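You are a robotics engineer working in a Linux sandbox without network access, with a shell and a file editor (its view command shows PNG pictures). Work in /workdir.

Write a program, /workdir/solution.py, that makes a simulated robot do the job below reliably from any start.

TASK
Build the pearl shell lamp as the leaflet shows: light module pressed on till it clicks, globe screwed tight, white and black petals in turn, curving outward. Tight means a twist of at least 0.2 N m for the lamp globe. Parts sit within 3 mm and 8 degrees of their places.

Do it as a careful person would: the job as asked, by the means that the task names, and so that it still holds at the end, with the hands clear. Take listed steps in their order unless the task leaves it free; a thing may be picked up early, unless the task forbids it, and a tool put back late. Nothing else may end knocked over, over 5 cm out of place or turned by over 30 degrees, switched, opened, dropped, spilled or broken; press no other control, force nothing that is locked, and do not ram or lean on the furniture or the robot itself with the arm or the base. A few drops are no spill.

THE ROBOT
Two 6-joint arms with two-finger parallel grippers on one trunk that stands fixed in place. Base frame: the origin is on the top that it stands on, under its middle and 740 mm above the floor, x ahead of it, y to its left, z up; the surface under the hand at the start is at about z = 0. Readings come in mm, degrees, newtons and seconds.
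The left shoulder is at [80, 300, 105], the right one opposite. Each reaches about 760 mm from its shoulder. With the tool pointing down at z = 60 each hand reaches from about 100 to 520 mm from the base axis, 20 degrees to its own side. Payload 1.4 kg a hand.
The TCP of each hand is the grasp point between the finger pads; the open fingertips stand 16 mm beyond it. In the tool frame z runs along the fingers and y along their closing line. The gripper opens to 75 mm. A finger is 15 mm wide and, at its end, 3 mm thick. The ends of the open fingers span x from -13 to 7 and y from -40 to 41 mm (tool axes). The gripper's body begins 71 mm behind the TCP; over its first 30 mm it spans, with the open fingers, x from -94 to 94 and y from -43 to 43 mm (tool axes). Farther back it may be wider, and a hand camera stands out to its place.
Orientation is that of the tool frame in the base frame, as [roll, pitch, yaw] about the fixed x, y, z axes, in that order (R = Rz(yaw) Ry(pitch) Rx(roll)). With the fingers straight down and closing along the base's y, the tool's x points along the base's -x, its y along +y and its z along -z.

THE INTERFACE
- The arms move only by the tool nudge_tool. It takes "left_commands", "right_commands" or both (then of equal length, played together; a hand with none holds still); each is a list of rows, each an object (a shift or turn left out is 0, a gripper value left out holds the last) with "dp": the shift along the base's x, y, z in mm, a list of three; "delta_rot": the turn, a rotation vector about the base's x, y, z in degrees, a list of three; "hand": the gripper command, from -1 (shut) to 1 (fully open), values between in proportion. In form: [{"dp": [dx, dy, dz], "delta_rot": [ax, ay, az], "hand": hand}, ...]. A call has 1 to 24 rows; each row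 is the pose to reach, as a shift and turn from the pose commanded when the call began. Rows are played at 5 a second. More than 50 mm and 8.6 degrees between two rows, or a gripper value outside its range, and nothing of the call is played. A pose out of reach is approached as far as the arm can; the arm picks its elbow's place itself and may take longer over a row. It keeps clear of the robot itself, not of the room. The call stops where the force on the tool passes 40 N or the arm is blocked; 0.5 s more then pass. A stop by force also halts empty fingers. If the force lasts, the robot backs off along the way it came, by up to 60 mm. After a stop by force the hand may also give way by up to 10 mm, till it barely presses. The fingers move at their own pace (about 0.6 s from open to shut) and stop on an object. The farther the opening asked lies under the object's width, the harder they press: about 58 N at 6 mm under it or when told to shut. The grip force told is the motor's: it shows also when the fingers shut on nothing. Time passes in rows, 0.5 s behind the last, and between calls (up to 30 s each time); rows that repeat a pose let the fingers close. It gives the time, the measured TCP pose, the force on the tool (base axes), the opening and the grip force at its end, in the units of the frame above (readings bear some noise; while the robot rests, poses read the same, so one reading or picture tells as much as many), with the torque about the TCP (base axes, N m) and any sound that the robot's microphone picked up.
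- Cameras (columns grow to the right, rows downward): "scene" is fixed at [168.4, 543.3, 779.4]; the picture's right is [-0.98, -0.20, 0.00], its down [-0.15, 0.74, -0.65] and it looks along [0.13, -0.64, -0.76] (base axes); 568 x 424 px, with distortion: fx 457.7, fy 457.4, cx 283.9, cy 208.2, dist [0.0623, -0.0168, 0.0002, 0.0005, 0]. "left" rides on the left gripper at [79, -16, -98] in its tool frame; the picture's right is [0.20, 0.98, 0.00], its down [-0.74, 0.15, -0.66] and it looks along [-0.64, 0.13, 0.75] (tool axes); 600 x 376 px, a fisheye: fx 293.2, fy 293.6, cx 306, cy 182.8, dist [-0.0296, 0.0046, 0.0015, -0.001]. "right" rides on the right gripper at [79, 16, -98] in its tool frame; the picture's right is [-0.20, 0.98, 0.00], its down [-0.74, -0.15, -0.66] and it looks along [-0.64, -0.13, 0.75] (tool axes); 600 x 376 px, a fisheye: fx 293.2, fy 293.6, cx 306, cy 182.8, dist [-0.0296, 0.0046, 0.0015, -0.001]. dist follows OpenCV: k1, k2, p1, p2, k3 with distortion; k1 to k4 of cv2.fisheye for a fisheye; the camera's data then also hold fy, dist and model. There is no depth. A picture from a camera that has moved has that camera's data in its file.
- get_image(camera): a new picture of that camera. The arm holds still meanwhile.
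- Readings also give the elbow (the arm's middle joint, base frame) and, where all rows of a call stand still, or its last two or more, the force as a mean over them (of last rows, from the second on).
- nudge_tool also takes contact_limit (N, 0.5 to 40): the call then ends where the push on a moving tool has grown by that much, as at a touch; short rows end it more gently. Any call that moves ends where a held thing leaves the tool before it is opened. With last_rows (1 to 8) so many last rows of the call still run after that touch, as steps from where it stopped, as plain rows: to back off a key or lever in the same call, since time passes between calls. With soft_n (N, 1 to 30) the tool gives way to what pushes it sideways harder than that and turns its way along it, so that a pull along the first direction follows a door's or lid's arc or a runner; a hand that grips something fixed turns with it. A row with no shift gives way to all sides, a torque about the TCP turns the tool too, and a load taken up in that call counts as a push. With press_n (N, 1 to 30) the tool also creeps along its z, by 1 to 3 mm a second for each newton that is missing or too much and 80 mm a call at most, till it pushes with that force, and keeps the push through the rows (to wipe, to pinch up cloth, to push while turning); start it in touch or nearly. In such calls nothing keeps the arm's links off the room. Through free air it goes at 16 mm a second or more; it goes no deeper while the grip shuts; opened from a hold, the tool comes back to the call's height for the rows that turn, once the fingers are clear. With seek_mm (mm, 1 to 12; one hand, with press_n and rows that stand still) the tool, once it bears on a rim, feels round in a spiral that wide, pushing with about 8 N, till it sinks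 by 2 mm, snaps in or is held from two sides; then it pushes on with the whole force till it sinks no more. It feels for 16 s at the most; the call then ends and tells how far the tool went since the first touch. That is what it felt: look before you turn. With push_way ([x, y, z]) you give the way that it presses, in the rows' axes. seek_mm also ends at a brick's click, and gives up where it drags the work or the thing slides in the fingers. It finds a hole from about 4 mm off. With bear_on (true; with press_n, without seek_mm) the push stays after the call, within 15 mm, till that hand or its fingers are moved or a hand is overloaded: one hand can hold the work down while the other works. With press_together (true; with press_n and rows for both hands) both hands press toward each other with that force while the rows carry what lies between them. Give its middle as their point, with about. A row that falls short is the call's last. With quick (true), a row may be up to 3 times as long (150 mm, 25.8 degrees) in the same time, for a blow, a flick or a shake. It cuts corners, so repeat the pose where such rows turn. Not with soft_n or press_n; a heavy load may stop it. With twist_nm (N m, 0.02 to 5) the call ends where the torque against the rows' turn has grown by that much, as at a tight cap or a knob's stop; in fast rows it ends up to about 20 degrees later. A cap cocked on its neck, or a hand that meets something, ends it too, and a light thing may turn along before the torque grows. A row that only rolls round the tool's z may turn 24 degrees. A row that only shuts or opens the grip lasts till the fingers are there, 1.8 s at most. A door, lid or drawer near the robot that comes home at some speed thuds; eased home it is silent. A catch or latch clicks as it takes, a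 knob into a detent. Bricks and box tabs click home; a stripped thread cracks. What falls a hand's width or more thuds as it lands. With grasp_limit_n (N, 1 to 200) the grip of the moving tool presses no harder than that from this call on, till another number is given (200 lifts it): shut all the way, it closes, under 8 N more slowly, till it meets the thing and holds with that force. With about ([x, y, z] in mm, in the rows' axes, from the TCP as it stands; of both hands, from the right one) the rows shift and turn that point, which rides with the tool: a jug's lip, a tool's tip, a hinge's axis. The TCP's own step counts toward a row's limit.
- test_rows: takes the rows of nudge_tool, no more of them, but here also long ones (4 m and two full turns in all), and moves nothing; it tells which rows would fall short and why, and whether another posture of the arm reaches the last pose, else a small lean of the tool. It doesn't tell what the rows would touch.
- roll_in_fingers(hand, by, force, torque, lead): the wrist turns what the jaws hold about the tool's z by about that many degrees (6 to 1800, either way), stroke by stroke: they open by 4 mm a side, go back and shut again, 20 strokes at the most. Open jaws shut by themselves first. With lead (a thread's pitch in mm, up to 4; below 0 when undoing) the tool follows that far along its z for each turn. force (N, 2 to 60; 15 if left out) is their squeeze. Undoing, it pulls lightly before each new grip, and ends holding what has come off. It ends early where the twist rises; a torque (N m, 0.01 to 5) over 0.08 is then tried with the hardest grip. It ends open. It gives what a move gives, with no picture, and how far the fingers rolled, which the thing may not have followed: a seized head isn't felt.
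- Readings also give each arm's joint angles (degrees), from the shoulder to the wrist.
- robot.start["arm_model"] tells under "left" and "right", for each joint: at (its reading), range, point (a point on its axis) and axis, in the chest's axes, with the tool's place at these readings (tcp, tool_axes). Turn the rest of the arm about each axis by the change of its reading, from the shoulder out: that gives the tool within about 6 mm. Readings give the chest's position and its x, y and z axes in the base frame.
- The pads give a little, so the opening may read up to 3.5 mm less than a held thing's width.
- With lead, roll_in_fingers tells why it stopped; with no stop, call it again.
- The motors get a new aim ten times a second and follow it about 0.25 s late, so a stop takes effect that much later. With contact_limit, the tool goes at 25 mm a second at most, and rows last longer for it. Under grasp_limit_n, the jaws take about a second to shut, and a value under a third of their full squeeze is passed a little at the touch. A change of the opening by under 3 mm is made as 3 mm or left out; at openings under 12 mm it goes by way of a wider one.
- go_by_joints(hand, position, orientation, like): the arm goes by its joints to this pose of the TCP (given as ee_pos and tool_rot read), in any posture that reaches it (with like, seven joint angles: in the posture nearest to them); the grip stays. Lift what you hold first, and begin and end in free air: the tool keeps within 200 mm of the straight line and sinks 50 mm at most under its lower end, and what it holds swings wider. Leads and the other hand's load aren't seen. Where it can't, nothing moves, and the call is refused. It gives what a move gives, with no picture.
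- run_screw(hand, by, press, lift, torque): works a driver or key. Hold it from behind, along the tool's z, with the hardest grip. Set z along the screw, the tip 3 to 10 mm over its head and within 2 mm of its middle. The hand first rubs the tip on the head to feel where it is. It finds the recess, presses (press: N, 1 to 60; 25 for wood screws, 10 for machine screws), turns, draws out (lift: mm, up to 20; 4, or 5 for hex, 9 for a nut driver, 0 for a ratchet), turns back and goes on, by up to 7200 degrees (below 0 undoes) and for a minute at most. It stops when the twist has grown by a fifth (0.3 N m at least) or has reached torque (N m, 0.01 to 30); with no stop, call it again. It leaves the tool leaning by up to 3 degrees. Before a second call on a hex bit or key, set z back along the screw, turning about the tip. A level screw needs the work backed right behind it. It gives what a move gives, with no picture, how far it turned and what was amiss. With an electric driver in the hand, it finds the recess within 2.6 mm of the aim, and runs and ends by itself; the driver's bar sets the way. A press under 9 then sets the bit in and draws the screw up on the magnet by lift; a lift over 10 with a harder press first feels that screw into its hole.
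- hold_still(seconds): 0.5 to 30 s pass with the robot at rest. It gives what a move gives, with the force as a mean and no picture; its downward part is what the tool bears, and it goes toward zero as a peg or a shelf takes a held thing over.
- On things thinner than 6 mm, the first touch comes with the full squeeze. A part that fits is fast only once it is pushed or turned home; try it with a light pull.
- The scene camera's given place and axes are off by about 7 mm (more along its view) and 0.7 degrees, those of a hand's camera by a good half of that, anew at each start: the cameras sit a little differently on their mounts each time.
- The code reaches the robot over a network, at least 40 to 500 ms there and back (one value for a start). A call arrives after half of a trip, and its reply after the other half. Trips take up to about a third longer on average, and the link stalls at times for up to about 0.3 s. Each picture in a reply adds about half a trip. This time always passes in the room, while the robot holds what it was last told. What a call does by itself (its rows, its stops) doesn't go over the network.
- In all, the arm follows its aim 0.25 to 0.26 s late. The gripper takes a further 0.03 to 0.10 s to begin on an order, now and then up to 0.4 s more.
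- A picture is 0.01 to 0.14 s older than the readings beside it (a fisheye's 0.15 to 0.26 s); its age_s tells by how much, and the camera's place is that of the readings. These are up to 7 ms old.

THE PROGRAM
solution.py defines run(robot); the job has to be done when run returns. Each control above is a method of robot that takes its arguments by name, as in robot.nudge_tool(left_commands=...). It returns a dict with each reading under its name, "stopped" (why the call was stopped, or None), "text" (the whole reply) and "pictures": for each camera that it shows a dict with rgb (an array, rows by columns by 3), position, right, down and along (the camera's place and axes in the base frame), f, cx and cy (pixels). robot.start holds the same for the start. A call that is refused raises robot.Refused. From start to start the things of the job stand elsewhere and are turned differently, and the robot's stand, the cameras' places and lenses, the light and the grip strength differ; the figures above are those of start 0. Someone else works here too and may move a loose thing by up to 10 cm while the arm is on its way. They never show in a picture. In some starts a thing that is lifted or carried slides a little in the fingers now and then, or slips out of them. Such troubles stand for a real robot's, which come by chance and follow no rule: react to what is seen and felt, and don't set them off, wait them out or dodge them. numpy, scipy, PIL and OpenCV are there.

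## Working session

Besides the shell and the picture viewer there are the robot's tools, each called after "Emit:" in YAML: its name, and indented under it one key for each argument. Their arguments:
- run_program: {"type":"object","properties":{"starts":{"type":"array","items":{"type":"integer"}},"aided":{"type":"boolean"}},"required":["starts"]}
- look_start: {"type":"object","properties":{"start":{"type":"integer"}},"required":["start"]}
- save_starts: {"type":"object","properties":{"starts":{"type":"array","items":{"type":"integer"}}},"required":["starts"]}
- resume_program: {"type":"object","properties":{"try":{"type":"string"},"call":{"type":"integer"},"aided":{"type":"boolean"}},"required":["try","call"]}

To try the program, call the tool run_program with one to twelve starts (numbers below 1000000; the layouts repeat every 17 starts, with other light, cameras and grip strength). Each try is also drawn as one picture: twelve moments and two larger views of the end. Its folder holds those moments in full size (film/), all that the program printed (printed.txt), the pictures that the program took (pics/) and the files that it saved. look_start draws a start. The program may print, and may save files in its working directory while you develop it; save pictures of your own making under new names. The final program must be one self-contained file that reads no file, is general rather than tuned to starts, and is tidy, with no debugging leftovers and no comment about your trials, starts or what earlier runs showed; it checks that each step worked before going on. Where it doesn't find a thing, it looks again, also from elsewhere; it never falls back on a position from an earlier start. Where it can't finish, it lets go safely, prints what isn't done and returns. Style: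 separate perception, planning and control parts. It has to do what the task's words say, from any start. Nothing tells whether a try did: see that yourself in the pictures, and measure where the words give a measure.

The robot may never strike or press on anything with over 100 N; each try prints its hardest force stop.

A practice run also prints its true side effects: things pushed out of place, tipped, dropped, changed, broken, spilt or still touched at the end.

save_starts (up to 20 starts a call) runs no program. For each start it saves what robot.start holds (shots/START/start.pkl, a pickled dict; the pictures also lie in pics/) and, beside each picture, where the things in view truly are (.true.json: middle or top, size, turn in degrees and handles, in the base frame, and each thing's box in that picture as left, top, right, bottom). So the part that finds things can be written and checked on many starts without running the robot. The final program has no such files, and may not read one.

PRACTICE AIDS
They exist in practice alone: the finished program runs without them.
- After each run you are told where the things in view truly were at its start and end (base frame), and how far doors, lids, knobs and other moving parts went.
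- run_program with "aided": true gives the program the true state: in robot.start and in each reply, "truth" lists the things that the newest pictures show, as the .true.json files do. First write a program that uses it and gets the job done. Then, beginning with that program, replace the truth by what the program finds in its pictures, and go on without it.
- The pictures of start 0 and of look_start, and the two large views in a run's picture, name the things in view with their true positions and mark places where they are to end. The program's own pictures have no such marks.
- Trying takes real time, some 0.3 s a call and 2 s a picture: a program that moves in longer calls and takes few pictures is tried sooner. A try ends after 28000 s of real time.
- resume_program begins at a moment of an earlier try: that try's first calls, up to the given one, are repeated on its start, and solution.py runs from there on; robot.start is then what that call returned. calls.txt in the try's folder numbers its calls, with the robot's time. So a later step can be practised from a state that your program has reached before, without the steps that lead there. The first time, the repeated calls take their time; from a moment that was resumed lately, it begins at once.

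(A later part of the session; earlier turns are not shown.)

```bash
cd /workdir; cat src/20_*.py
```

```text
# ======================================================================================
# PERCEPTION: colours, outlines, the arms' true poses and where the things are
# ======================================================================================

SWATCHES = np.array([  # material; log brightness, red/green and blue/green beside the table's; their spreads
    (BRASS, 0.15, 0.120, -0.420, 0.20, 0.030, 0.090), (BRASS, -0.31, 0.195, -0.700, 0.30, 0.032, 0.140),
    (BRASS, -0.73, 0.273, -0.945, 0.20, 0.040, 0.140), (BRASS, -1.35, 0.520, -1.020, 0.24, 0.110, 0.230),
    (BLUE, -0.23, -0.177, 0.309, 0.30, 0.051, 0.060), (BLUE, -0.51, -0.343, 0.476, 0.32, 0.058, 0.050),
    (BLUE, -0.57, -0.519, 0.589, 0.30, 0.066, 0.040),
    (ORANGE, 0.13, 0.151, -0.048, 0.17, 0.041, 0.048), (ORANGE, -0.10, 0.245, -0.187, 0.17, 0.025, 0.050),
    (ORANGE, -0.28, 0.305, -0.353, 0.20, 0.022, 0.065), (ORANGE, -0.45, 0.356, -0.546, 0.22, 0.024, 0.070),
    (CREAM, 0.34, 0.009, -0.090, 0.14, 0.011, 0.023), (CREAM, 0.08, 0.037, -0.138, 0.22, 0.015, 0.027),
    (WHITE, 0.43, -0.030, 0.040, 0.12, 0.012, 0.024), (WHITE, 0.40, -0.012, -0.010, 0.11, 0.014, 0.035),
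    (PEARL, 0.53, -0.074, 0.103, 0.13, 0.020, 0.016), (PEARL, 0.27, -0.062, 0.066, 0.16, 0.028, 0.022),
    (PEARL, 0.00, -0.060, 0.065, 0.16, 0.022, 0.022),
    (TEAL, -0.42, -0.135, 0.116, 0.22, 0.041, 0.053), (TEAL, -0.88, -0.240, 0.110, 0.20, 0.046, 0.040),
    (TEAL, -0.95, -0.150, 0.190, 0.17, 0.044, 0.040), (TEAL, -1.05, -0.357, 0.048, 0.18, 0.079, 0.040),
    (WOOD, 0.19, 0.099, -0.231, 0.15, 0.012, 0.022), (WOOD, 0.07, 0.082, -0.189, 0.30, 0.012, 0.021),
    (WOOD, -0.39, 0.126, -0.281, 0.20, 0.016, 0.036),
    (DARK, -0.85, -0.044, 0.093, 0.25, 0.024, 0.032), (DARK, -1.20, -0.011, 0.052, 0.28, 0.032, 0.040),
    (TABLE, 0.00, 0.000, 0.000, 0.10, 0.010, 0.014), (TABLE, -0.25, 0.005, -0.008, 0.22, 0.016, 0.022)],
    np.float32)
STRANGE_COLOUR = 1.0  # the likelihood of a colour that belongs to no known material


def beliefs(colours, favoured=None):
    """For each colour, the chance of each material; a favoured one gets the benefit of the doubt."""
    mean, weight = SWATCHES[:, 1:4], SWATCHES[:, 4:] ** -2
    flat = colours.reshape(-1, 3)
    distance = flat ** 2 @ weight.T - 2 * flat @ (mean * weight).T + np.sum(mean ** 2 * weight, 1)
    tail = 1 / (1 + distance / 12) ** 2
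    member = (SWATCHES[:, :1] == np.arange(TABLE + 1)) * np.sqrt(weight.prod(1))[:, None].astype(np.float32)
    likelihood = (tail * tail * tail * tail @ member).reshape(colours.shape[:-1] + (-1,))
    if favoured is not None:
        likelihood *= 1 + 4 * (favoured[..., None] == np.arange(TABLE + 1))
    return likelihood / (likelihood.sum(-1, keepdims=True) + STRANGE_COLOUR)


def log_colours(rgb):
    red, green, blue = np.moveaxis(np.log(rgb.astype(np.float32) + 8), -1, 0)
    return np.stack([(red + green + blue) / 3, red - green, blue - green], -1)


def sample(image, pixels):
    pixels = pixels.astype(np.float32)
    return cv2.remap(image, pixels[..., 0], pixels[..., 1], cv2.INTER_LINEAR)


def picture_pose(picture):
    axes = np.array([picture["right"], picture["down"], picture["along"]]).T
    return make_pose(picture["position"], Rotation.from_matrix(axes).as_matrix())


def read_pose(reply, side):
    rotation = Rotation.from_euler("xyz", reply[side + "_tool_rot"], degrees=True)
    return make_pose(reply[side + "_ee_pos"], rotation.as_matrix())


class Camera:
    """A hand's fisheye camera: its lens, and the table's colour as it shows it."""

    def __init__(self, picture):
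        self.focal = np.array([picture["f"], picture["fy"]])
        self.centre = np.array([picture["cx"], picture["cy"]])
        self.bend = np.r_[np.asarray(picture["dist"])[::-1], 1]
        self.table_colour = np.array([4.68, 0.065, -0.09], np.float32)
        rows, columns = picture["rgb"].shape[:2]
        self.grid = self.rays(np.stack(np.meshgrid(np.arange(columns), np.arange(rows)), -1)).astype(np.float32)

    def project(self, points):
        radius = np.maximum(norm(points[..., :2], axis=-1, keepdims=True), 1e-9)
        angle = np.minimum(np.arctan2(radius, points[..., 2:]), 1.5)
        return self.centre + self.focal * points[..., :2] / radius * angle * np.polyval(self.bend, angle ** 2)

    def rays(self, pixels):
        flat = (pixels - self.centre) / self.focal
        angle = bent = np.maximum(norm(flat, axis=-1, keepdims=True), 1e-9)
        for _ in range(5):
            angle = bent / np.polyval(self.bend, angle ** 2)
        return np.concatenate([flat / bent * np.sin(angle), np.cos(angle)], -1)


class ArmModel:
    """Where a hand and its camera truly are for given joint readings.

    The unknowns are six joint offsets, a shift of the arm, the sag of three joints and the camera's mount.
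    """

    EXPECTED = np.r_[0, -0.1, -0.45, 0, 0, 0, 2.3, 0, 3.5, 0.85, 0.75, 0.1, 0, 0, 0, -0.3, 0.1, 0]
    SPREAD = np.r_[0.5, 0.4, 0.5, 2.5, 1.8, 3.5, 1.8, 1.5, 1.5, 0.25, 0.35, 0.3, 4, 4, 4, 0.3, 0.3, 0.3]
    MOUNT = np.array([78.5, -16.3, -97.7])

    def __init__(self, side, start):
        self.side, self.sign = side, SIDES[side]
        self.camera = Camera(start["pictures"][side])
        self.told_mount = inv(read_pose(start, side)) @ picture_pose(start["pictures"][side])
        self.start_joints = inverse_kinematics(self.sign, read_pose(start, side))
        self.values = self.EXPECTED.copy()

    @property
    def mount(self):
        return make_pose(self.MOUNT * [1, self.sign, 1], self.told_mount[:3, :3]) @ screw(self.values[12:])

    def errors(self, joints):
        """True joint angles minus their readings."""
        lean, forearm, hand = (np.radians(np.sum(joints[..., 1:k], -1)) for k in (2, 3, 4))
        wrist = np.sin(hand)
        elbow = 0.7 * np.sin(forearm - 0.24) + 0.3 * wrist
        shoulder = 0.6 * (np.sin(lean) + elbow)
        sag = np.stack([shoulder, elbow, wrist], -1) * self.values[9:12]
        return self.values[:6] + np.concatenate([0 * sag[..., :1], sag, 0 * sag[..., :2]], -1)

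    @property
    def origin(self):
        """The arm's shift; where the arm starts, its readings put the tool about right."""
        read, true = link_poses(self.sign, self.start_joints + [0 * self.values[:6], self.values[:6]])[-1][:, :3, 3]
        return shift(*(self.values[6:9] + read - true))

    def links(self, joints):
        origin = self.origin
        return [origin @ pose for pose in link_poses(self.sign, joints + self.errors(joints))]

    def tool(self, joints):
        return self.links(joints)[-1]

    def joints_for(self, tool):
        joints = inverse_kinematics(self.sign, inv(self.origin) @ tool)
        return joints - self.errors(joints - self.errors(joints))


class View:
    """One picture of a hand's camera."""

    def __init__(self, arm, picture, gap):
        self.arm, self.camera, self.gap = arm, arm.camera, gap
        self.rgb = cv2.GaussianBlur(np.ascontiguousarray(picture["rgb"]), (0, 0), 0.7)
        self.joints = inverse_kinematics(arm.sign, picture_pose(picture) @ inv(arm.told_mount))
        self.free = (self.camera.grid[..., 2] > 0.56).astype(np.uint8) * 255
        self.free[290:] = 0

    @property
    def pose(self):
        return self.arm.tool(self.joints) @ self.arm.mount

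    def mask_fingers(self):
        between = np.linspace(0, 1, 5)[:, None, None]
        cover = np.zeros_like(self.free)
        for finger in finger_shapes(self.gap):
            rings = apply(inv(self.arm.mount), finger.points).reshape(-1, 4, 3)
            for upper, lower in zip(rings, rings[1:]):
                pixels = self.camera.project(upper + between * (lower - upper)).reshape(-1, 2)
                cv2.fillConvexPoly(cover, cv2.convexHull(np.round(pixels).astype(np.int32)), 255)
        self.free[cv2.dilate(cover, np.ones((5, 5), np.uint8)) > 0] = 0

    def even_light(self):
        """Takes out shade and bright patches, going by the table around each place."""
        colours = self.colours(self.rgb[2::4, 2::4])
        table = (norm(colours[..., 1:], axis=2) < 0.035) & (abs(colours[..., 0] + 0.15) < 0.45)
        table = (table & (self.free[2::4, 2::4] > 0)).astype(np.float32)
        shade = cv2.GaussianBlur(table * colours[..., 0], (0, 0), 7) / (cv2.GaussianBlur(table, (0, 0), 7) + 0.05)
        gain = np.exp(-cv2.resize(shade, self.rgb.shape[1::-1]))[..., None]
        self.rgb = np.clip((self.rgb + np.float32(8)) * gain - 7.5, 0, 255).astype(np.uint8)

    def colours(self, rgb):
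        return log_colours(rgb) - self.camera.table_colour

    def on_plane(self, rays, height):
        """Where rays of this camera meet a level plane; far away for those that don't."""
        pose = self.pose
        rays = rays @ pose[:3, :3].T
        return pose[:3, 3] + rays * (height - pose[2, 3]) / np.minimum(rays[..., 2:], -1e-3)

    def shows(self, points):
        """Which of these points, given in the camera's frame, are in the picture and clear of the hand."""
        return sample(self.free, self.camera.project(points)[None])[0] == 255

    @cached_property
    def slots(self):
        """The rays to dark marks on an orange ground."""
        red = self.rgb[..., 0].astype(np.float32)
        ground = cv2.morphologyEx(red, cv2.MORPH_CLOSE, np.ones((19, 19), np.uint8))
        count, labels, boxes, _ = cv2.connectedComponentsWithStats((red < 0.6 * ground).astype(np.uint8))
        marks = []
        for label, (left, top, width, height, area) in enumerate(boxes):
            window = np.s_[top - 4:top + height + 4, left - 4:left + width + 4]
            if not 8 <= area <= 900 or min(left, top) < 4 or self.free[window].min() == 0:
                continue
            near, gap, far = (cv2.dilate((labels[window] == label).astype(np.uint8), np.ones((k, k), np.uint8)) > 0
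                              for k in (3, 5, 7))
            around = self.colours(self.rgb[window][far & ~gap])
            if np.mean(beliefs(around)[:, ORANGE] > 0.3) < 0.75:
                continue
            light, dark = np.median(red[window][far & ~gap]), np.percentile(red[window][labels[window] == label], 40)
            weight = np.clip(((light - red[window]) / max(light - dark, 1) - 0.2) / 0.6, 0, 1) * near
            rows, columns = np.indices(weight.shape)
            marks.append(np.array([np.sum(weight * columns), np.sum(weight * rows)]) / weight.sum()
                         + [left - 4, top - 4])
        return self.camera.rays(np.reshape(marks, (-1, 2)))

    @cached_property
    def lights(self):
        """The rays to small yellow marks."""
        _, red, blue = np.moveaxis(self.colours(self.rgb), -1, 0)
        yellow = (blue < -0.4) & (red < 0.05 - 0.2 * blue) & (self.free > 0)
        _, _, boxes, centres = cv2.connectedComponentsWithStats(yellow.astype(np.uint8))
        return self.camera.rays(centres[(boxes[:, 4] > 6) & (boxes[:, 4] < 200)])


def learn_table_colour(views):
    """Sets the colour that a camera's pictures are compared with."""
    colours = []
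    for view in views:
        x, y, _ = np.moveaxis(view.on_plane(view.camera.grid[::4, ::4], 0), -1, 0)
        table = (view.free[::4, ::4] > 0) & (x > 80) & (x < 470) & (abs(y) < 500)
        colours.append(log_colours(view.rgb[::4, ::4][table]))
    colours, camera = np.concatenate(colours), views[0].camera
    for width in (0.2, 0.07):
        alike = norm((colours - camera.table_colour) * [0.2, 1, 1], axis=1) < width
        if alike.any():
            camera.table_colour = np.median(colours[alike], 0)


# ---- fitting a shape's outline in one picture ----

def covariance(spreads, frame):
    """The covariance of a thing's pose, from spreads along and about the axes of a frame within the thing."""
    rotation = frame[:3, :3]
    lever = np.cross(frame[:3, 3], rotation.T).T * np.pi / 180
    carry = np.block([[rotation, lever], [np.zeros((3, 3)), rotation]]) * spreads
    return carry @ carry.T


def find_edges(view, pixels, normals, materials, reach):
    """How far along each normal its material ends, and how clear that is (0 to 1)."""
    offsets = np.arange(-np.ceil(reach) - 3.5, np.ceil(reach) + 3.6, 0.5)
    track = pixels[:, None] + offsets[:, None] * normals[:, None]
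    colours = view.colours(sample(view.rgb, track))
    belief = np.take_along_axis(beliefs(colours, materials[:, None]), materials[:, None, None], 2)[..., 0]
    total = np.cumsum(np.pad(belief, ((0, 0), (1, 0))), 1)
    mean = (total[:, 5:] - total[:, :-5]) / 5
    drop = np.maximum(mean[:, :-8] - mean[:, 8:], 0)
    change = (colours[:, 8:-4] - colours[:, 4:-8]) * [1, 2, 2]
    contrast = norm(change * np.exp(colours[:, 6:-6, :1]), axis=2)
    free = cv2.erode(sample(view.free, track), np.ones((1, 7), np.uint8))[:, 6:-6] == 255
    offsets = offsets[6:-6]
    best = 1 + np.argmax((drop * np.sqrt(contrast) * free * np.exp(-0.5 * (offsets / reach) ** 2))[:, 1:-1], 1)
    rows = np.arange(len(best))
    before, peak, after = (np.sqrt(drop[rows, best + k]) * contrast[rows, best + k] for k in (-1, 0, 1))
    fine = np.clip(0.25 * (before - after) / np.minimum(before - 2 * peak + after, -1e-6), -0.4, 0.4)
    return offsets[best] + fine, np.clip(2.5 * drop[rows, best] - 0.4, 0, 1) * free[rows, best]


@dataclass(eq=False)
class Sighting:
    """What one picture tells of a thing's pose in the camera's frame."""

    arm: ArmModel
    joints: np.ndarray
    pose: np.ndarray
    weights: np.ndarray = field(default_factory=lambda: np.zeros((6, 6)))
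    offset: np.ndarray = field(default_factory=lambda: np.zeros(6))
    seen: float = 0.0  # the share of the outline that is in view
    match: float = 0.0  # the share of that which was found
    marks: int = 0  # how many of the base's slots or of the module's lights were found

    @property
    def quality(self):
        return max(self.match * min(self.seen / 0.25, 1), min(self.marks / 5, 1))

    @property
    def good(self):
        return self.quality > 0.5


def outline_terms(view, shape, pose, reach, others):
    """Points of the outline, the ways out of it, how far out the edges were found, and how clearly."""
    points, steps, outward, materials = shape.outline(inv(pose)[:3, 3])
    if len(points) < 8:
        return None
    visible = view.shows(apply(pose, points))
    for other, other_pose in others:
        visible &= ~other.hides(inv(other_pose)[:3, 3], apply(inv(other_pose) @ pose, points))
    if visible.sum() < 8:
        return None
    points, steps, outward, materials = points[visible], steps[visible], outward[visible], materials[visible]
    placed = apply(pose, points)
    pixels = view.camera.project(placed)
    normals = unit(view.camera.project(apply(pose, points + 0.1 * outward)) - pixels)
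    offsets, clarity = find_edges(view, pixels, normals, materials, reach)
    found = view.camera.rays(pixels + offsets[:, None] * normals) @ pose[:3, :3]
    misses = view.camera.focal[0] * np.sum(outward * (found - unit(placed) @ pose[:3, :3]), 1)
    lengths = norm(view.camera.project(apply(pose, points + steps)) - pixels, axis=1)
    return points, outward, misses, clarity, np.minimum(lengths / 5, 1), visible.mean()


def slot_terms(view, pose, reach):
    """The same for the middles of the base's slots, with two ways for each."""
    points = apply(turn("z", np.arange(6) * 60.0), [[SLOT_RING, 0, BASE_TOP]])[:, 0]
    rays, found = unit(points - inv(pose)[:3, 3]), view.slots @ pose[:3, :3]
    terms = []
    for point, ray in zip(points, rays):
        misses = view.camera.focal[0] * (found - ray)
        if len(found) and norm(misses, axis=1).min() < reach:
            across = unit(np.cross(ray, UP))
            terms += [np.r_[point, way, way @ misses[norm(misses, axis=1).argmin()]]
                      for way in (across, np.cross(ray, across))]
    terms = np.reshape(terms, (-1, 7))
    return terms[:, :3], terms[:, 3:6], terms[:, 6]


def light_terms(view, pose, reach):
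    """The same for the ring of lights on the module's top, with one way for each."""
    eye, found = inv(pose)[:3, 3], view.lights @ pose[:3, :3]
    outward = unit((eye + found * (LIGHT_HEIGHT - eye[2]) / np.minimum(found[:, 2:], -0.1)) * [1, 1, 0])
    points = LIGHT_RING * outward + LIGHT_HEIGHT * UP
    ways, misses = unit(np.cross(np.cross(UP, outward), points - eye)), found - unit(points - eye)
    near = (view.camera.focal[0] * norm(misses, axis=1) < reach) & (found[:, 2] < -0.1)
    return points[near], ways[near], view.camera.focal[0] * np.sum(ways * misses, 1)[near]


MARK_TERMS = {SHAPES["base"]: slot_terms, SHAPES["module"]: light_terms}


def sight(view, shape, expected, doubt, others=(), wobble=(0.4, 0.12)):
    """Fits a shape near its expected pose in the camera's frame; doubt is that pose's covariance."""
    sighting = Sighting(view.arm, view.joints, expected)
    focal, eye = view.camera.focal[0], inv(expected)
    moves = np.c_[np.tile(np.eye(3), (2, 1)), np.cross(shape.points[[0, -1], None], np.eye(3)).reshape(6, 3) / 57.3]
    spread = np.sqrt(np.max(np.sum(moves @ doubt * moves, 1)))
    reach = np.clip(1.5 * spread * focal / norm(shape.middle - eye[:3, 3]), 3, 16)
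    prior = inv(doubt)
    for reach in [r for r in reach * 0.65 ** np.arange(5) if r > 2.8] + [2.5, 2.5]:
        pose = sighting.pose
        terms = outline_terms(view, shape, pose, reach, others)
        if terms is None:
            return Sighting(view.arm, view.joints, expected)
        points, ways, misses, clarity, share, sighting.seen = terms
        sighting.match = np.average((clarity > 0.3) & (abs(misses) < 1.5), weights=share + 1e-6)
        weights, swell = clarity * share / 0.7 ** 2, np.ones(len(points))
        if shape in MARK_TERMS:
            more = MARK_TERMS[shape](view, pose, reach + 1.5)
            points, ways, misses = (np.concatenate(pair) for pair in zip((points, ways, misses), more))
            sighting.marks = len(np.unique(more[0], axis=0))
            weights = np.r_[weights / (1 + min(sighting.marks, 5)), np.full(len(more[0]), 25.0)]
            swell = np.r_[swell, 0 * more[2]]
        scale = focal / norm(apply(pose, points), axis=1)[:, None]
        slopes = np.c_[ways * scale, np.cross(points, ways) * scale * np.pi / 180, swell]
        pull = np.r_[prior @ unscrew(inv(pose) @ expected), 0]
        stiffness = block_diag(prior, 1 / 0.45 ** 2)
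        step = np.zeros(7)
        for width in (reach, reach / 2, reach / 3):
            weighted = slopes.T * weights / (1 + ((misses - slopes @ step) / width) ** 2) ** 2
            step = np.linalg.solve(weighted @ slopes + stiffness, weighted @ misses + pull)
        sighting.pose = pose @ screw(step[:6])
    information, slope = weighted @ slopes, weighted @ (misses - slopes[:, :6] @ step[:6])
    share = information[:6, 6] / (information[6, 6] + stiffness[6, 6])
    information, slope = information[:6, :6] - np.outer(share, information[6, :6]), slope[:6] - share * slope[6]
    blur = inv(np.eye(6) + information @ covariance(np.repeat(wobble, 3), eye))
    values, axes = np.linalg.eigh((blur @ information + (blur @ information).T) / 2)
    roots = np.sqrt(np.maximum(values, 1e-6))
    sighting.weights, sighting.offset = (axes * roots).T, axes.T @ blur @ slope / roots * (values > 1e-6)
    return sighting
```

```bash
cd /workdir; cat src/25_*.py
```

```text
# ---- the things on the table ----

WANTED = {"base": 1, "rack": 2, "globe": 1, "battery": 1, "module": 1, "white petal": 3, "black petal": 3}
BLOBS = {  # material, the height at which it shows, and the least and the most area there
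    "rack": (WOOD, 15, 2500, 25000), "globe": (CREAM, 29, 1300, 12000), "battery": (BLUE, 22, 350, 5000),
    "module": (WHITE, 24, 300, 2500), "white petal": (PEARL, 10, 600, 9000), "black petal": (TEAL, 10, 500, 9000)}
PETAL_RESTS = [  # hollow side up, hollow side down, and leaning on something with the tip or the tab
    shift(z=14) @ turn("x", 109), shift(z=2.5) @ turn("x", 74) @ turn("z", 180),
    shift(z=2.5) @ turn("x", 90), shift(z=22) @ turn("x", 119), shift(z=2.5) @ turn("x", 62) @ turn("z", 180)]


def is_petal(kind):
    return kind.endswith("petal")


def in_work_area(points):
    x, y = points[..., 0], points[..., 1]
    return (x > 0) & (x < 640) & (abs(y) < 700)


@dataclass(eq=False)
class Thing:
    kind: str
    pose: np.ndarray
    sightings: list = field(default_factory=list)
    seat: np.ndarray = None  # once it is part of the lamp, its pose in the frame of the lamp's base

    def __post_init__(self):
        self.rest = self.pose

    @property
    def shape(self):
        return SHAPES[self.kind]

    @property
    def middle(self):
        return apply(self.pose, self.shape.middle)

    @property
    def evidence(self):
        """How strongly the pictures speak for this thing; one in which it is missing speaks against it."""
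        return sum(s.seen * (s.match - 0.5) * 2 for s in self.sightings)

    def doubt(self, sideways, heading_spread, height=0.0, tilt=0.0, pivot=None):
        """The covariance of the pose of this thing, given in level axes about its middle."""
        turns = heading_spread if self.kind not in ("battery", "module") else 0.1
        spreads = [sideways, sideways, max(height, 0.1), max(tilt, 0.1), max(tilt, 0.1), turns]
        return covariance(spreads, inv(self.pose) @ shift(*(self.middle if pivot is None else pivot)))

    def resting(self):
        """The pose in which the thing would rest, and the inverse covariance of its own about that.

        A petal may lean on something at any angle, but mostly touches the table somewhere.
        """
        if not is_petal(self.kind):
            return self.rest, inv(self.doubt(100, 60, 0.2, 0.1))
        points = apply(self.pose, self.shape.points)
        lowest = points[points[:, 2].argmin()]
        if lowest[2] > 6:
            return self.rest, inv(self.doubt(100, 60, 8, 15))
        return shift(z=-lowest[2]) @ self.pose, inv(self.doubt(100, 60, 0.7, 8, lowest))

    def settle(self):
        """Moves the pose to where the sightings agree best."""
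        sightings = [s for s in self.sightings if s.good]
        places = [s.arm.tool(s.joints) @ s.arm.mount @ s.pose for s in sightings]
        for width in (1e3, 8, 4, 4) if sightings else ():
            rest, information = self.resting()
            slope = information @ unscrew(inv(self.pose) @ rest)
            for sighting, error in zip(sightings, unscrew(inv(places) @ self.pose)):
                miss = sighting.offset - sighting.weights @ error
                weighted = sighting.weights.T / (1 + miss @ miss / width ** 2)
                information, slope = information + weighted @ sighting.weights, slope + weighted @ miss
            self.pose = self.pose @ screw(np.linalg.solve(information, slope))


@dataclass(eq=False)
class Load:
    """A part in a hand: the fingers' gap on it, its pose in the tool's frame, and that pose's covariance."""

    kind: str
    width: float
    pose: np.ndarray
    doubt: np.ndarray = field(default_factory=lambda: np.zeros((6, 6)))

    def slack(self, size):
        """The covariance of a slide and a swing between the pads."""
        return covariance(size * np.array([1, 0.2, 1, 0.4, 1.5, 0.4]), inv(self.pose) @ shift(z=8))

    def refine(self, view, camera, others=(), wobble=(0.3, 0.1)):
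        """Corrects the pose by a picture taken from this pose in the tool's frame; tells whether the part was seen."""
        search = self.doubt + self.slack(1.5) + covariance(np.repeat(wobble, 3), inv(self.pose) @ camera)
        fits = []
        for swing, drop in ((0, 0), (10, 0), (-10, 0), (0, 6), (22, 0), (-22, 0), (38, 0), (-38, 0)):
            guess = inv(camera) @ shift(z=8 + drop) @ turn("y", swing) @ shift(z=-8) @ self.pose
            fits.append(sight(view, SHAPES[self.kind], guess, search, others, wobble))
            if fits[0].quality > 0.7:
                break
        fit = max(fits, key=lambda fit: fit.quality + 0.15 * (fit is fits[0]))
        if not fit.good:
            return False
        miss = fit.offset - fit.weights @ unscrew(inv(camera @ fit.pose) @ self.pose)
        for size in (0.2, 1.5, 8):
            doubt = self.doubt + self.slack(size)
            spread = inv(fit.weights @ doubt @ fit.weights.T + np.eye(6))
            if miss @ spread @ miss < 20:
                break
        gain = doubt @ fit.weights.T @ spread
        self.pose, self.doubt = self.pose @ screw(gain @ miss), doubt - gain @ fit.weights @ doubt
        return True


class Fingers:
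    """The ends of both fingers, as one shape in the tool's frame."""

    def __init__(self, gap):
        self.shapes = finger_shapes(gap)
        self.points, self.middle = self.shapes[0].points[4:], np.zeros(3)

    def outline(self, eye):
        points, *rest = map(np.concatenate, zip(*(shape.outline(eye) for shape in self.shapes)))
        return [values[points[:, 2] > -36] for values in (points, *rest)]


def hexagon_pose(view):
    """The base's pose from its ring of slots in one picture, or None."""
    marks = view.on_plane(view.slots, BASE_TOP)
    marks = marks[in_work_area(marks)]
    ring = apply(turn("z", np.arange(6) * 60.0), [[SLOT_RING, 0, BASE_TOP]])[:, 0]
    best, fewest = None, 2
    for one, other in itertools.permutations(marks, 2):
        if abs(norm(other - one) - SLOT_RING) < 12:
            pose = shift(*(one + other) / 2) @ turn("z", heading(other - one) - 120) @ shift(*-(ring[0] + ring[1]) / 2)
            misses = norm(apply(pose, ring)[:, None] - marks, axis=2).min(1)
            count = np.sum(np.maximum(1 - (misses / 20) ** 2, 0))
            if count > fewest + 0.3:
                best, fewest = pose, count - 0.3
    return best


def blob_guesses(view, kind, chances):
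    """For each patch of a thing's colour in a picture, the poses in which the thing might lie there."""
    material, height, least, most = BLOBS[kind]
    chance = chances[..., material] + {PEARL: chances[..., WHITE], WHITE: chances[..., BRASS]}.get(material, 0)
    mask = ((cv2.blur(chance, (3, 3)) > 0.5) & (view.free > 0)).astype(np.uint8)
    count, labels, boxes, _ = cv2.connectedComponentsWithStats(cv2.morphologyEx(mask, cv2.MORPH_OPEN, np.ones((3, 3))))
    eye = view.pose[:3, 3]
    for label in np.flatnonzero((boxes[:, 4] > 60) & (boxes[:, 4] < 40000) & (np.arange(count) > 0)):
        points = view.on_plane(view.camera.grid[labels == label], height)
        areas = norm(points - eye, axis=1) ** 3 / (eye[2] - height) / view.camera.focal.prod()
        centre = np.average(points, 0, areas)
        if not (least < areas.sum() < most and in_work_area(centre)) or norm(centre - eye) > 3 * eye[2]:
            continue
        if material == WHITE and chances[labels == label][:, WHITE].mean() < 0.3:
            continue
        along = np.linalg.eigh(np.cov(points[:, :2].T, aweights=areas))[1][:, 1]
        frame = shift(*centre[:2]) @ turn("z", heading(along))
        low, high = np.percentile(apply(inv(frame), points)[:, 0], [0.5, 99.5])
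        if kind == "rack":
            poses = [frame @ shift(x) for x in (low + 110, high - 110)]
        elif kind == "globe":
            poses = [frame @ turn("z", a) @ shift(-44, 0, 29) @ turn("y", 90) for a in range(0, 360, 30)]
        elif is_petal(kind):
            poses = [frame @ turn("z", a) @ shift(0, 56) @ rest for a in (90, -90) for rest in PETAL_RESTS]
        else:
            poses = [frame]
        yield areas.sum() / norm(centre - eye), centre, poses


class World:
    """The arms' calibration and the things that have been found."""

    def __init__(self, start):
        self.arms = {side: ArmModel(side, start) for side in SIDES}
        self.things = []
        self.loads = dict.fromkeys(SIDES)
        self.mounts = []
        self.mishaps = {side: np.zeros((0, 6)) for side in SIDES}  # the postures in which steps have failed

    def all(self, kind):
        return [thing for thing in self.things if thing.kind == kind]

    def loose(self, kind):
        return [thing for thing in self.all(kind) if thing.seat is None]

    @property
    def base(self):
        return self.all("base")[0]

    def move_lamp(self, pose):
        self.base.pose = pose
        for thing in self.things:
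            if thing.seat is not None:
                thing.pose = pose @ thing.seat

    @property
    def free_ahead(self):
        """Up to where the table is free of the leaflet: at least as far as the parts lie."""
        return max([LEAFLET_FOOT] + [apply(t.pose, t.shape.points)[:, 0].max() + 15 for t in self.things])

    def missing(self):
        kinds = [thing.kind for thing in [*self.things, *self.loads.values()] if thing]
        return [kind for kind, count in WANTED.items() if kinds.count(kind) < count]

    def sight(self, view, thing, doubt, **options):
        """Fits a thing in a picture, minding what stands before it."""
        camera = inv(view.pose)
        middle = apply(camera, thing.middle)
        load = self.loads[view.arm.side]
        others = [(SHAPES[load.kind], inv(view.arm.mount) @ load.pose)] if load else []
        for other in self.things:
            place = apply(camera, other.middle)
            apart = np.radians(angle_between(place, middle))
            if other is not thing and apart < other.shape.radius / norm(place) + thing.shape.radius / norm(middle):
                others.append((other.shape, camera @ other.pose))
        return sight(view, thing.shape, camera @ thing.pose, doubt, others, **options)

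    def locate(self, thing, views, slack, wobble=(0.4, 0.12), most=99):
        """Fits a thing in the nearest pictures that show it, and sets its pose from them."""
        ranked = []
        for view in views:
            pose = view.pose
            shown = view.shows(apply(inv(pose) @ thing.pose, thing.shape.points[::3])).mean()
            if shown > 0.3 and norm(thing.middle - pose[:3, 3]) < min(700, 3.5 * pose[2, 3]):
                ranked.append((norm(thing.middle - pose[:3, 3]) / shown, len(ranked), view))
        tilt = 1.5 * slack if is_petal(thing.kind) else 0.2 * slack
        doubt = thing.doubt(slack, 1.5 * slack if thing.kind != "rack" else 0.6 * slack, 0.5 * slack, tilt)
        thing.sightings = [self.sight(view, thing, doubt, wobble=wobble) for *_, view in sorted(ranked)[:most]]
        thing.settle()

    def find_mount(self, views):
        """Finds where a camera sits from the outline of the fingers before it."""
        arm = views[0].arm
        for spreads in ([4, 0.5], [1.5, 0.4]):
            doubt = covariance(np.repeat(spreads, 3), arm.mount)
            found = [sight(view, Fingers(view.gap), inv(arm.mount), doubt, wobble=(0.3, 0.05)) for view in views]
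            self.mounts = [s for s in self.mounts if s.arm is not arm] + [s for s in found if s.good]
            self.calibrate()

    def calibrate(self):
        """Adjusts both arms' models and the things' poses together, so that all sightings agree."""
        things = [thing for thing in self.things if any(s.good for s in thing.sightings)]
        arms, size = list(self.arms.values()), len(ArmModel.SPREAD)
        pairs = [(k, s) for k, thing in enumerate(things) for s in thing.sightings if s.good]
        owners, sightings = zip(*pairs + [(-1, s) for s in self.mounts]) if pairs or self.mounts else ((), ())
        if not sightings:
            return
        owners, joints = np.array(owners), np.array([s.joints for s in sightings])
        undo, weights = inv([s.pose for s in sightings]), np.array([s.weights for s in sightings])
        offsets, first = np.array([s.offset for s in sightings]), np.array([s.arm is arms[0] for s in sightings])
        starts = np.array([thing.pose for thing in things] + [np.eye(4)])
        rests, holds = zip(*[thing.resting() for thing in things], (np.eye(4), np.eye(6)))
        rests, holds = inv(rests), np.linalg.cholesky(holds).swapaxes(1, 2)

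        def misfit(values):
            poses = starts @ screw(values[2 * size:].reshape(-1, 6))
            relative = np.zeros((len(sightings), 4, 4))
            for arm, own, chosen in zip(arms, values[:2 * size].reshape(2, size), (first, ~first)):
                arm.values = own
                in_tool = inv(arm.tool(joints[chosen])) @ poses[owners[chosen]]
                in_tool[owners[chosen] < 0] = np.eye(4)
                relative[chosen] = inv(arm.mount) @ in_tool
            misses = (weights @ unscrew(undo @ relative)[..., None])[..., 0] - offsets
            misses /= (1 + np.sum(misses ** 2, 1, keepdims=True) / 16) ** 0.35
            priors = [(arm.values - arm.EXPECTED) / arm.SPREAD for arm in arms]
            return np.concatenate([misses.ravel(), (holds @ unscrew(rests @ poses)[..., None]).ravel(), *priors])

        values = np.concatenate([arm.values for arm in arms] + [np.zeros(6 * len(starts))])
        values = least_squares(misfit, values, x_scale="jac", ftol=1e-3, max_nfev=15).x
        misfit(values)
        for thing, step in zip(things, values[2 * size:].reshape(-1, 6)):
            thing.pose = thing.pose @ screw(step)

    def find_base(self, views):
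        """Finds the base by its slots, even while the arms are not yet calibrated."""
        found = []
        for view in views:
            pose = hexagon_pose(view)
            if pose is not None:
                guess = Thing("base", pose)
                fit = sight(view, guess.shape, inv(view.pose) @ pose, guess.doubt(8, 4, 15, 4))
                if fit.marks >= 3 and fit.match > 0.5:
                    found.append((fit.marks + fit.match, view.pose @ fit.pose, view))
        if found:
            best = max(found, key=lambda find: find[0])[1]
            base = Thing("base", shift(*best[:2, 3]) @ turn("z", heading(best[:, 0])))
            self.things.append(base)
            for _, pose, view in found:
                pose = pose @ turn("z", 60 * round(wrapped(heading(best[:, 0]) - heading(pose[:, 0])) / 60))
                base.sightings.append(sight(view, base.shape, inv(view.pose) @ pose, base.doubt(2, 1, 2, 1)))

    def find(self, kinds, views, wobble=(0.4, 0.12)):
        """Looks for the missing things of these kinds; a find has to fit in the pictures that show its place."""
        patches = {kind: [] for kind in kinds}
        for view in views:
            chances = beliefs(view.colours(view.rgb))
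            for kind in kinds:
                patches[kind] += [(*guess, view) for guess in blob_guesses(view, kind, chances)]
        for kind in kinds:
            found = []
            for _, centre, poses, view in sorted(patches[kind], key=lambda patch: -patch[0]):
                sure = self.all(kind) + [thing for thing in found if thing.evidence > 1.5]
                if not any(self.covers(thing, centre) for thing in sure):
                    found += self.best_guess(kind, poses, view, views, wobble)
            for thing in sorted(found, key=lambda thing: -thing.evidence):
                if kind in self.missing() and not any(self.same(thing, other) for other in self.things):
                    self.things.append(thing)

    @staticmethod
    def covers(thing, point):
        along = apply(inv(thing.pose), point)
        return abs(along[0]) < 110 and abs(along[1]) < 25 if thing.kind == "rack" else (
            norm((point - thing.middle)[:2]) < 22)

    @staticmethod
    def same(thing, other):
        return norm(thing.middle - other.middle) < 18 or thing.kind == other.kind == "rack" and (
            World.covers(thing, other.middle))

    def best_guess(self, kind, poses, view, views, wobble):
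        guesses = [Thing(kind, pose) for pose in poses]
        guesses.sort(key=lambda guess: -likeness(view, guess))
        for guess in guesses[:4]:
            self.locate(guess, [view], 6, wobble)
        guesses = [guess for guess in guesses[:4] if guess.evidence > 0]
        for guess in guesses:
            for slack in (6, 3):
                self.locate(guess, views, slack, wobble, most=4)
        return sorted((guess for guess in guesses if guess.evidence > 0.4), key=lambda guess: -guess.evidence)[:1]


def likeness(view, thing):
    """How well the colours in a picture suit a thing in its present pose, each material counting alike."""
    pose, shape = inv(view.pose) @ thing.pose, thing.shape
    faces = shape.facing(inv(pose)[:3, 3]) & (shape.materials != TABLE)
    materials = shape.materials[faces]
    colours = view.colours(sample(view.rgb, view.camera.project(apply(pose, shape.centres[faces]))[None])[0])
    chances = beliefs(colours, materials)[np.arange(len(materials)), materials]
    return sum(chances[materials == material].mean() for material in set(materials))
```

```bash
cd /workdir; cat src/30_*.py src/40_*.py
```

```text
# ======================================================================================
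# PLANNING: free space, paths, grasps and the way of each part to the lamp
# ======================================================================================

OPEN = 75.0
PARKED = np.array([-45.0, -30, 97, 70, 90, 0])
JOINT_WEIGHTS = np.array([1.5, 1.3, 1.0, 0.9, 0.9, 0.7])
FAR = 30.0  # clearances beyond this are not told apart
LEAFLET_FOOT, LEAFLET_LEAN = 470.0, 0.73  # the leaflet stands behind the parts and leans back

# Bodies are lists of balls: x, y, z, radius.
ARM_BALLS = [
    np.array([(0, 0, z, 38) for z in (60, 110, 160, 210)] + [(0, 0, 264, 48)]),
    np.array([(x, 0, 60, 38) for x in (20, 70, 120, 170, 210)]),
    np.array([(0, 0, 0, 44), (37, 0, 0, 40)]),
    np.array([(0, 0, 0, 40)])]
PALM_BALLS = np.array([(x, y, -82, 22) for x in (-76, -45, -14) for y in (-27, 0, 27)]
                      + [(-44, 0, z, 33) for z in (-110, -135)] + [(25, 0, -106, 18), (52, 0, -104, 20)])
BODY_BALLS = np.array(  # the arms' mounts and the mast, with the margin that the robot keeps from them
    [(57, (300 + y) * side, 35, 48) for side in (1, -1) for y in (-68, -34, 0, 34, 68)]
    + [(68, 300, 100, 63), (68, -300, 100, 63), (-2, 0, 42, 60)]
    + [(-4 - 0.24 * z, 0, z, 40) for z in range(70, 700, 35)], float)


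@lru_cache(maxsize=64)
def hand_balls(side, gap):
    balls = []
    for z in (14.5, 10, 5, 0, -6, -13, -21, -30, -41, -54):
        back, front, *edges = (np.interp(z, FINGER_SECTIONS[:, 0], column) for column in FINGER_SECTIONS.T[1:])
        size = (edges[2] - edges[1]) / 2
        for x in np.linspace(back + size * 0.6, front - size * 0.8, int((front - back) / (2 * size + 1)) + 2):
            inner, outer = (np.interp(x, (back, front), pair) for pair in (edges[:2], edges[:1:-1]))
            radius = max((outer - inner) / 2, 0.7 * size)
            balls += [(x, way * (gap / 2 + inner + radius), z, radius) for way in (1, -1)]
    return np.r_[balls, PALM_BALLS, [(*ArmModel.MOUNT * [1, SIDES[side], 1], 16)]]


@lru_cache(maxsize=None)
def part_balls(kind):
    points = thinned(SHAPES[kind].skin, 12.0)
    return np.c_[points, np.full(len(points), 3.0)]


def placed(pose, balls):
    points = apply(pose, balls[:, :3])
    return np.concatenate([points, np.broadcast_to(balls[:, 3:], points.shape[:-1] + (1,))], -1)


def gap_between(balls, others):
    """The least gap between each of several bodies and one other body."""
    flat = balls.reshape(-1, 4)
    gaps = (cdist(flat[:, :3], others[:, :3]) - others[:, 3]).min(1) - flat[:, 3]
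    return gaps.reshape(balls.shape[:-1]).min(-1)


@dataclass
class Posture:
    """An arm's joints, the gap of its fingers, and the balls of what it holds, in the tool's frame."""

    joints: np.ndarray
    gap: float = OPEN
    load: np.ndarray = field(default_factory=lambda: np.zeros((0, 4)))


def arm_balls(arm, posture):
    """The balls of the upper arm, of the rest of the arm, and of the hand with its load."""
    *links, tool = arm.links(posture.joints)
    upper, *lower = (placed(link, balls) for link, balls in zip(links, ARM_BALLS))
    return upper, np.concatenate(lower, -2), placed(tool, np.r_[hand_balls(arm.side, round(posture.gap)), posture.load])


class Room:
    """The free space of one arm among the things and beside the other arm."""

    def __init__(self, world, side, things, other=None):
        self.world, self.side, self.arm = world, side, world.arms[side]
        self.cloud = cKDTree(np.concatenate([[0 * UP]] + [apply(thing.pose, thing.shape.skin) for thing in things]))
        self.height = self.cloud.maxes[2]
        self.bodies = np.concatenate([BODY_BALLS, *arm_balls(world.arms[other_side(side)], other or Posture(PARKED))])
        self.wall = world.free_ahead

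    def clearance(self, joints, gap, load=None):
        """How far the arm keeps from everything, for each row of joint angles."""
        posture = Posture(joints, gap) if load is None else Posture(joints, gap, load)
        upper, lower, hand = arm_balls(self.arm, posture)
        balls = np.concatenate([lower, hand], 1)
        x, _, z, radius = np.moveaxis(balls, -1, 0)
        gaps = np.minimum(z - radius + 3 * (radius < 3), FAR)
        gaps = np.minimum(gaps, np.where(z - radius < 290, (self.wall - x + LEAFLET_LEAN * z) * 0.8 - radius, FAR))
        for chosen, size in ((radius < 8, 8), (radius >= 8, 45)):
            chosen &= z - radius < self.height + FAR
            near = self.cloud.query(balls[chosen][:, :3], distance_upper_bound=FAR + size)[0]
            gaps[chosen] = np.minimum(gaps[chosen], near - radius[chosen])
        near = (cdist(self.bodies[:, :3], balls[:, [0, 5, 7, 8, -1], :3].reshape(-1, 3)).min(1) < 330)
        gaps = np.minimum(gaps.min(1), gap_between(balls, self.bodies[near]) if near.any() else FAR)
        own = norm(hand[:, :, None, :3] - upper[:, None, :, :3], axis=-1) - hand[:, :, None, 3] - upper[:, None, :, 3]
        return np.minimum(gaps, own.min((1, 2)))

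    def costs(self, stations, least=2.0):
        """The cost of each candidate that has to pass all stations, each of tool poses and a gap."""
        joints = [self.arm.joints_for(tools) for tools, _ in stations]
        margin = np.min([joint_margin(q) for q in joints], 0)
        stretch = np.nan_to_num(np.min([q[:, 2] for q in joints], 0))
        room = np.where((margin > 3) & (stretch > 26), FAR, -np.inf)
        for q, (_, gaps) in zip(joints, stations):
            gaps = np.broadcast_to(gaps, room.shape)
            for gap in np.unique(gaps):
                chosen = (gaps == gap) & (room > least)
                if chosen.any():
                    room[chosen] = np.minimum(room[chosen], self.clearance(q[chosen], gap))
        cost = 8 / np.maximum(margin, 1) + 6 / np.maximum(room - least + 1, 1) + np.maximum(50 - stretch, 0) / 15
        nearness = np.nan_to_num([np.exp(-(cdist(q, self.world.mishaps[self.side]) / 15) ** 2) for q in joints])
        return np.where(room > least, cost + 2 * nearness.max(0).sum(1), np.inf)

    def path(self, start, goal, gap, load=None):
        """Joint angles to pass on the way from start to goal, or None."""
        ends = np.array([start, goal])
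        tools = self.arm.tool(ends)
        nodes = [ends, self.arm.joints_for(tools @ shift(z=-50))]
        nodes += [self.arm.joints_for(shift(z=rise) @ tools) for rise in (40, 90, 160)]
        for posture in ([-25, 95, 70, 90], [-10, 70, 75, 90], [-50, 110, 60, 90]):
            nodes.append(np.c_[ends[:, 0], [posture] * 2, ends[:, 5]])
        random = np.random.default_rng(0)
        for extra in (0, 40, 150):
            nodes.append(start + random.random((extra, 1)) * (goal - start) + random.normal(0, 25, (extra, 6)))
            points = np.concatenate(nodes)
            points = np.r_[ends, points[2:][joint_margin(points[2:]) > 3]]
            room = self.clearance(points, gap, load)
            usable = (room > 8) | (np.arange(len(points)) < 2)
            way = self.shortest_way(points[usable], room[usable], gap, load)
            if way is not None:
                return way
        return None

    def shortest_way(self, points, room, gap, load):
        queue, reached = [(0.0, 0.0, 0, [])], set()
        lengths = cdist(points * JOINT_WEIGHTS, points * JOINT_WEIGHTS) + 5
        for _ in range(600):
            if not queue:
                break
            _, length, node, way = heapq.heappop(queue)
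            if node in reached or way and not self.passable(points[[way[-1], node]], room[[way[-1], node]], gap, load):
                continue
            if node == 1:
                return points[way[1:] + [1]]
            reached.add(node)
            for onward in set(range(len(points))) - reached:
                total = length + lengths[node, onward]
                heapq.heappush(queue, (total + lengths[onward, 1] * (onward != 1), total, onward, way + [node]))
        return None

    def passable(self, ends, room, gap, load):
        """Whether a straight move of the joints keeps well clear; less is asked close to tight ends."""
        travel = 7 * norm((ends[1] - ends[0]) * JOINT_WEIGHTS)
        share = np.linspace(0, 1, int(travel / 20) + 3)[1:-1]
        needed = np.minimum(room[0] - 1 + share * travel / 25, room[1] - 1 + (1 - share) * travel / 25)
        joints = ends[0] + share[:, None] * (ends[1] - ends[0])
        return all((self.clearance(joints[k::3], gap, load) > np.minimum(needed[k::3], 20)).all()
                   for k in (1, 0, 2) if len(share) > k)


def other_side(side):
    return "right" if side == "left" else "left"


# ======================================================================================
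# CONTROL: moving a hand, and the skills built on that
# ======================================================================================

ROWS_PER_CALL, ROW_SHIFT, ROW_TURN = 24, 40.0, 7.4
FRICTION = np.array([0.04, 0.14, 0.03, 0.38, 0.38, 0.38])  # how far each joint trails its aim
STIFFNESS = np.array([350.0, 350, 350, 18, 14, 12])  # of the joints, in N m per radian
HARDEST_GRIP = 200


class Trouble(Exception):
    """A step has not gone as planned."""


class Hand:
    """One arm with its gripper and its camera. Tool poses are true ones; joint angles are readings."""

    def __init__(self, robot, arm, heard):
        self.robot, self.arm, self.side = robot, arm, arm.side
        self.read(robot.start)
        self.aim, self.bias, self.opening, self.heard = self.joints, np.zeros(6), OPEN, heard

    def read(self, reply):
        self.joints = inverse_kinematics(self.arm.sign, read_pose(reply, self.side))
        self.gap = reply[self.side + "_finger_gap"]
        self.twist = reply[self.side + "_moment"][2]

    @property
    def tool(self):
        return self.arm.tool(self.joints)

    def poses(self, joints):
        return link_poses(self.arm.sign, joints)[-1]

    def play(self, rows, **options):
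        """Runs through rows of joint angles, with more rows between those that lie far apart."""
        if not np.isfinite(rows).all():
            raise Trouble(f"the {self.side} arm is too short for a move")
        filled = []
        for start, end in zip([self.aim, *rows], rows):
            poses = self.poses(np.linspace(start, end, 9))
            steps = difference(poses[1:], poses[:-1])
            count = 8 * max(norm(steps[:, :3], axis=1).max() / ROW_SHIFT, norm(steps[:, 3:], axis=1).max() / ROW_TURN)
            filled += list(np.linspace(start, end, int(count) + 2)[1:])
        for chunk in np.array_split(np.array(filled), -(-len(filled) // ROWS_PER_CALL)):
            commands = [{"dp": step[:3].tolist(), "delta_rot": step[3:].tolist(), "hand": 2 * self.opening / OPEN - 1}
                        for step in difference(self.poses(chunk), self.poses(self.aim))]
            reply = self.robot.nudge_tool(**{self.side + "_commands": commands}, **options)
            self.read(reply)
            self.heard += re.findall("snap|pop|thud|crack", str(reply.get("heard")))
            if reply["stopped"] or "out of reach" in reply["text"]:
                self.aim = self.joints
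                raise Trouble(f"the {self.side} arm stopped: {reply['stopped'] or 'out of reach'}")
            self.aim = chunk[-1]

    def deflection(self, joints, point, force):
        """How far the joints have to be aimed beyond their places to push on a point of the tool with a force."""
        tools = self.arm.tool(joints + np.r_[np.zeros((1, 6)), 0.01 * np.eye(6)])
        points = apply(tools, [apply(inv(tools[0]), point)])[:, 0]
        return np.degrees((points[1:] - points[0]) / 1000 / np.radians(0.01) @ force / STIFFNESS)

    def glide(self, tool, pace=15.0, hold=3, push=None):
        """Goes straight to a tool pose; push is a point and the force to put on it there."""
        goal = self.arm.joints_for(tool)
        if not joint_margin(goal) > -1:
            raise Trouble(f"the {self.side} arm can't reach its goal")
        start, end = self.poses([self.joints, goal])
        step = difference(end, start)
        count = int(max(norm(step[:3]) / pace, norm(step[3:]) / min(pace, 6))) + 1
        shares = np.minimum(np.arange(1, count + hold + 1) / count, 1)
        rows = inverse_kinematics(self.arm.sign, stepped(start, shares[:, None] * step))
        lead = FRICTION * np.clip((goal - self.joints) / 0.1, -1, 1)
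        self.play(rows + lead + self.bias + (self.deflection(goal, *push) if push else 0))

    def settle(self, tool, tries=3):
        """Comes to rest in free air at a pose, and learns how far the arm sags there."""
        for _ in range(tries):
            self.glide(tool)
            if norm(difference(tool, self.tool) * [1, 1, 0.6, 1.5, 1.5, 1]) < 1.3:
                break
            self.bias = self.bias + 0.4 * (self.arm.joints_for(tool) - self.joints)

    def open(self, gap):
        self.opening = float(min(gap, OPEN))
        self.play([self.aim] * 3)

    def shut(self, force):
        """Shuts the fingers and waits till they rest."""
        self.opening = 0.0
        for rows in (5, 2, 2, 2):
            before = self.gap
            self.play([self.aim] * rows, grasp_limit_n=force)
            if abs(self.gap - before) < 0.3:
                break

    def fingers_in(self, view):
        return [(finger, inv(view.pose) @ self.tool) for finger in finger_shapes(self.gap)]

    def picture(self):
        return View(self.arm, self.robot.get_image(camera=self.side)["pictures"][self.side], self.gap)

    def look(self):
        view = self.picture()
        view.mask_fingers()
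        view.even_light()
        return view


def insert(hand, load, mouth, entry):
    """Sets a held part into its seat; mouth is its pose as it begins to enter. Tells how deep it went."""
    grasp = inv(load.pose)

    def place():
        return (inv(mouth) @ hand.tool @ load.pose)[:3, 3]

    def go(goal, force, share=1.0, pace=2.0):
        pose = entry.pose(mouth, goal, share)
        hand.glide(pose @ grasp, pace, push=(pose[:3, 3], mouth[:3, :3] @ force))

    hand.settle(entry.pose(mouth, entry.landing + 7 * UP) @ grasp)
    go(entry.landing, np.zeros(3))
    way, pull = np.sign(entry.drag[0]), 0.0
    for step in range(10):
        before = place()
        if before[2] < -entry.caught or way * before[0] > 7:
            break
        go(before + np.r_[entry.drag * [step > 0, 1], -1.5], np.array([way * pull, entry.drag[1], -1.5]))
        if step > 0 and way * (place() - before)[0] < 1:
            pull = min(pull + 1.2, 6)
    inside = place() * [1, 1, 0]
    if place()[2] < -entry.caught:
        go(inside - (entry.caught + 4) * UP, -UP, 0)
        for _ in range(int(entry.depth / 4)):
            before = place()
            go(before * [1, 1, 0] + max(before[2] - 6, -entry.depth - 1) * UP, -UP, 0)
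            if place()[2] > before[2] - 1 or place()[2] < 1 - entry.depth:
                break
    return -place()[2]


def press(hand, tool):
    """Presses down with the fingertips, harder and harder, till something clicks."""
    tip, earlier = apply(tool, -FINGERTIP[:3, 3]), len(hand.heard)
    hand.settle(shift(z=6) @ tool)
    hand.glide(tool, pace=2)
    for force in range(8, 50, 5):
        hand.glide(shift(z=-0.4 * force) @ tool, push=(tip, -force * UP))
        if "snap" in hand.heard[earlier:]:
            break
    hand.glide(shift(z=10) @ tool, pace=8)


def turn_stroke(hand, stroke, force):
    """Grips at the first of these tool poses, turns through them, lets go and comes back. Gives the twist felt."""
    rows = hand.arm.joints_for(shift(z=np.linspace(0, -3, len(stroke))) @ stroke) + hand.bias
    hand.glide(stroke[0])
    hand.shut(force)
    hand.play(rows)
    twist, gap = -hand.twist, hand.gap
    hand.open(OPEN)
    hand.play(rows[::-1])
    return twist, gap
```

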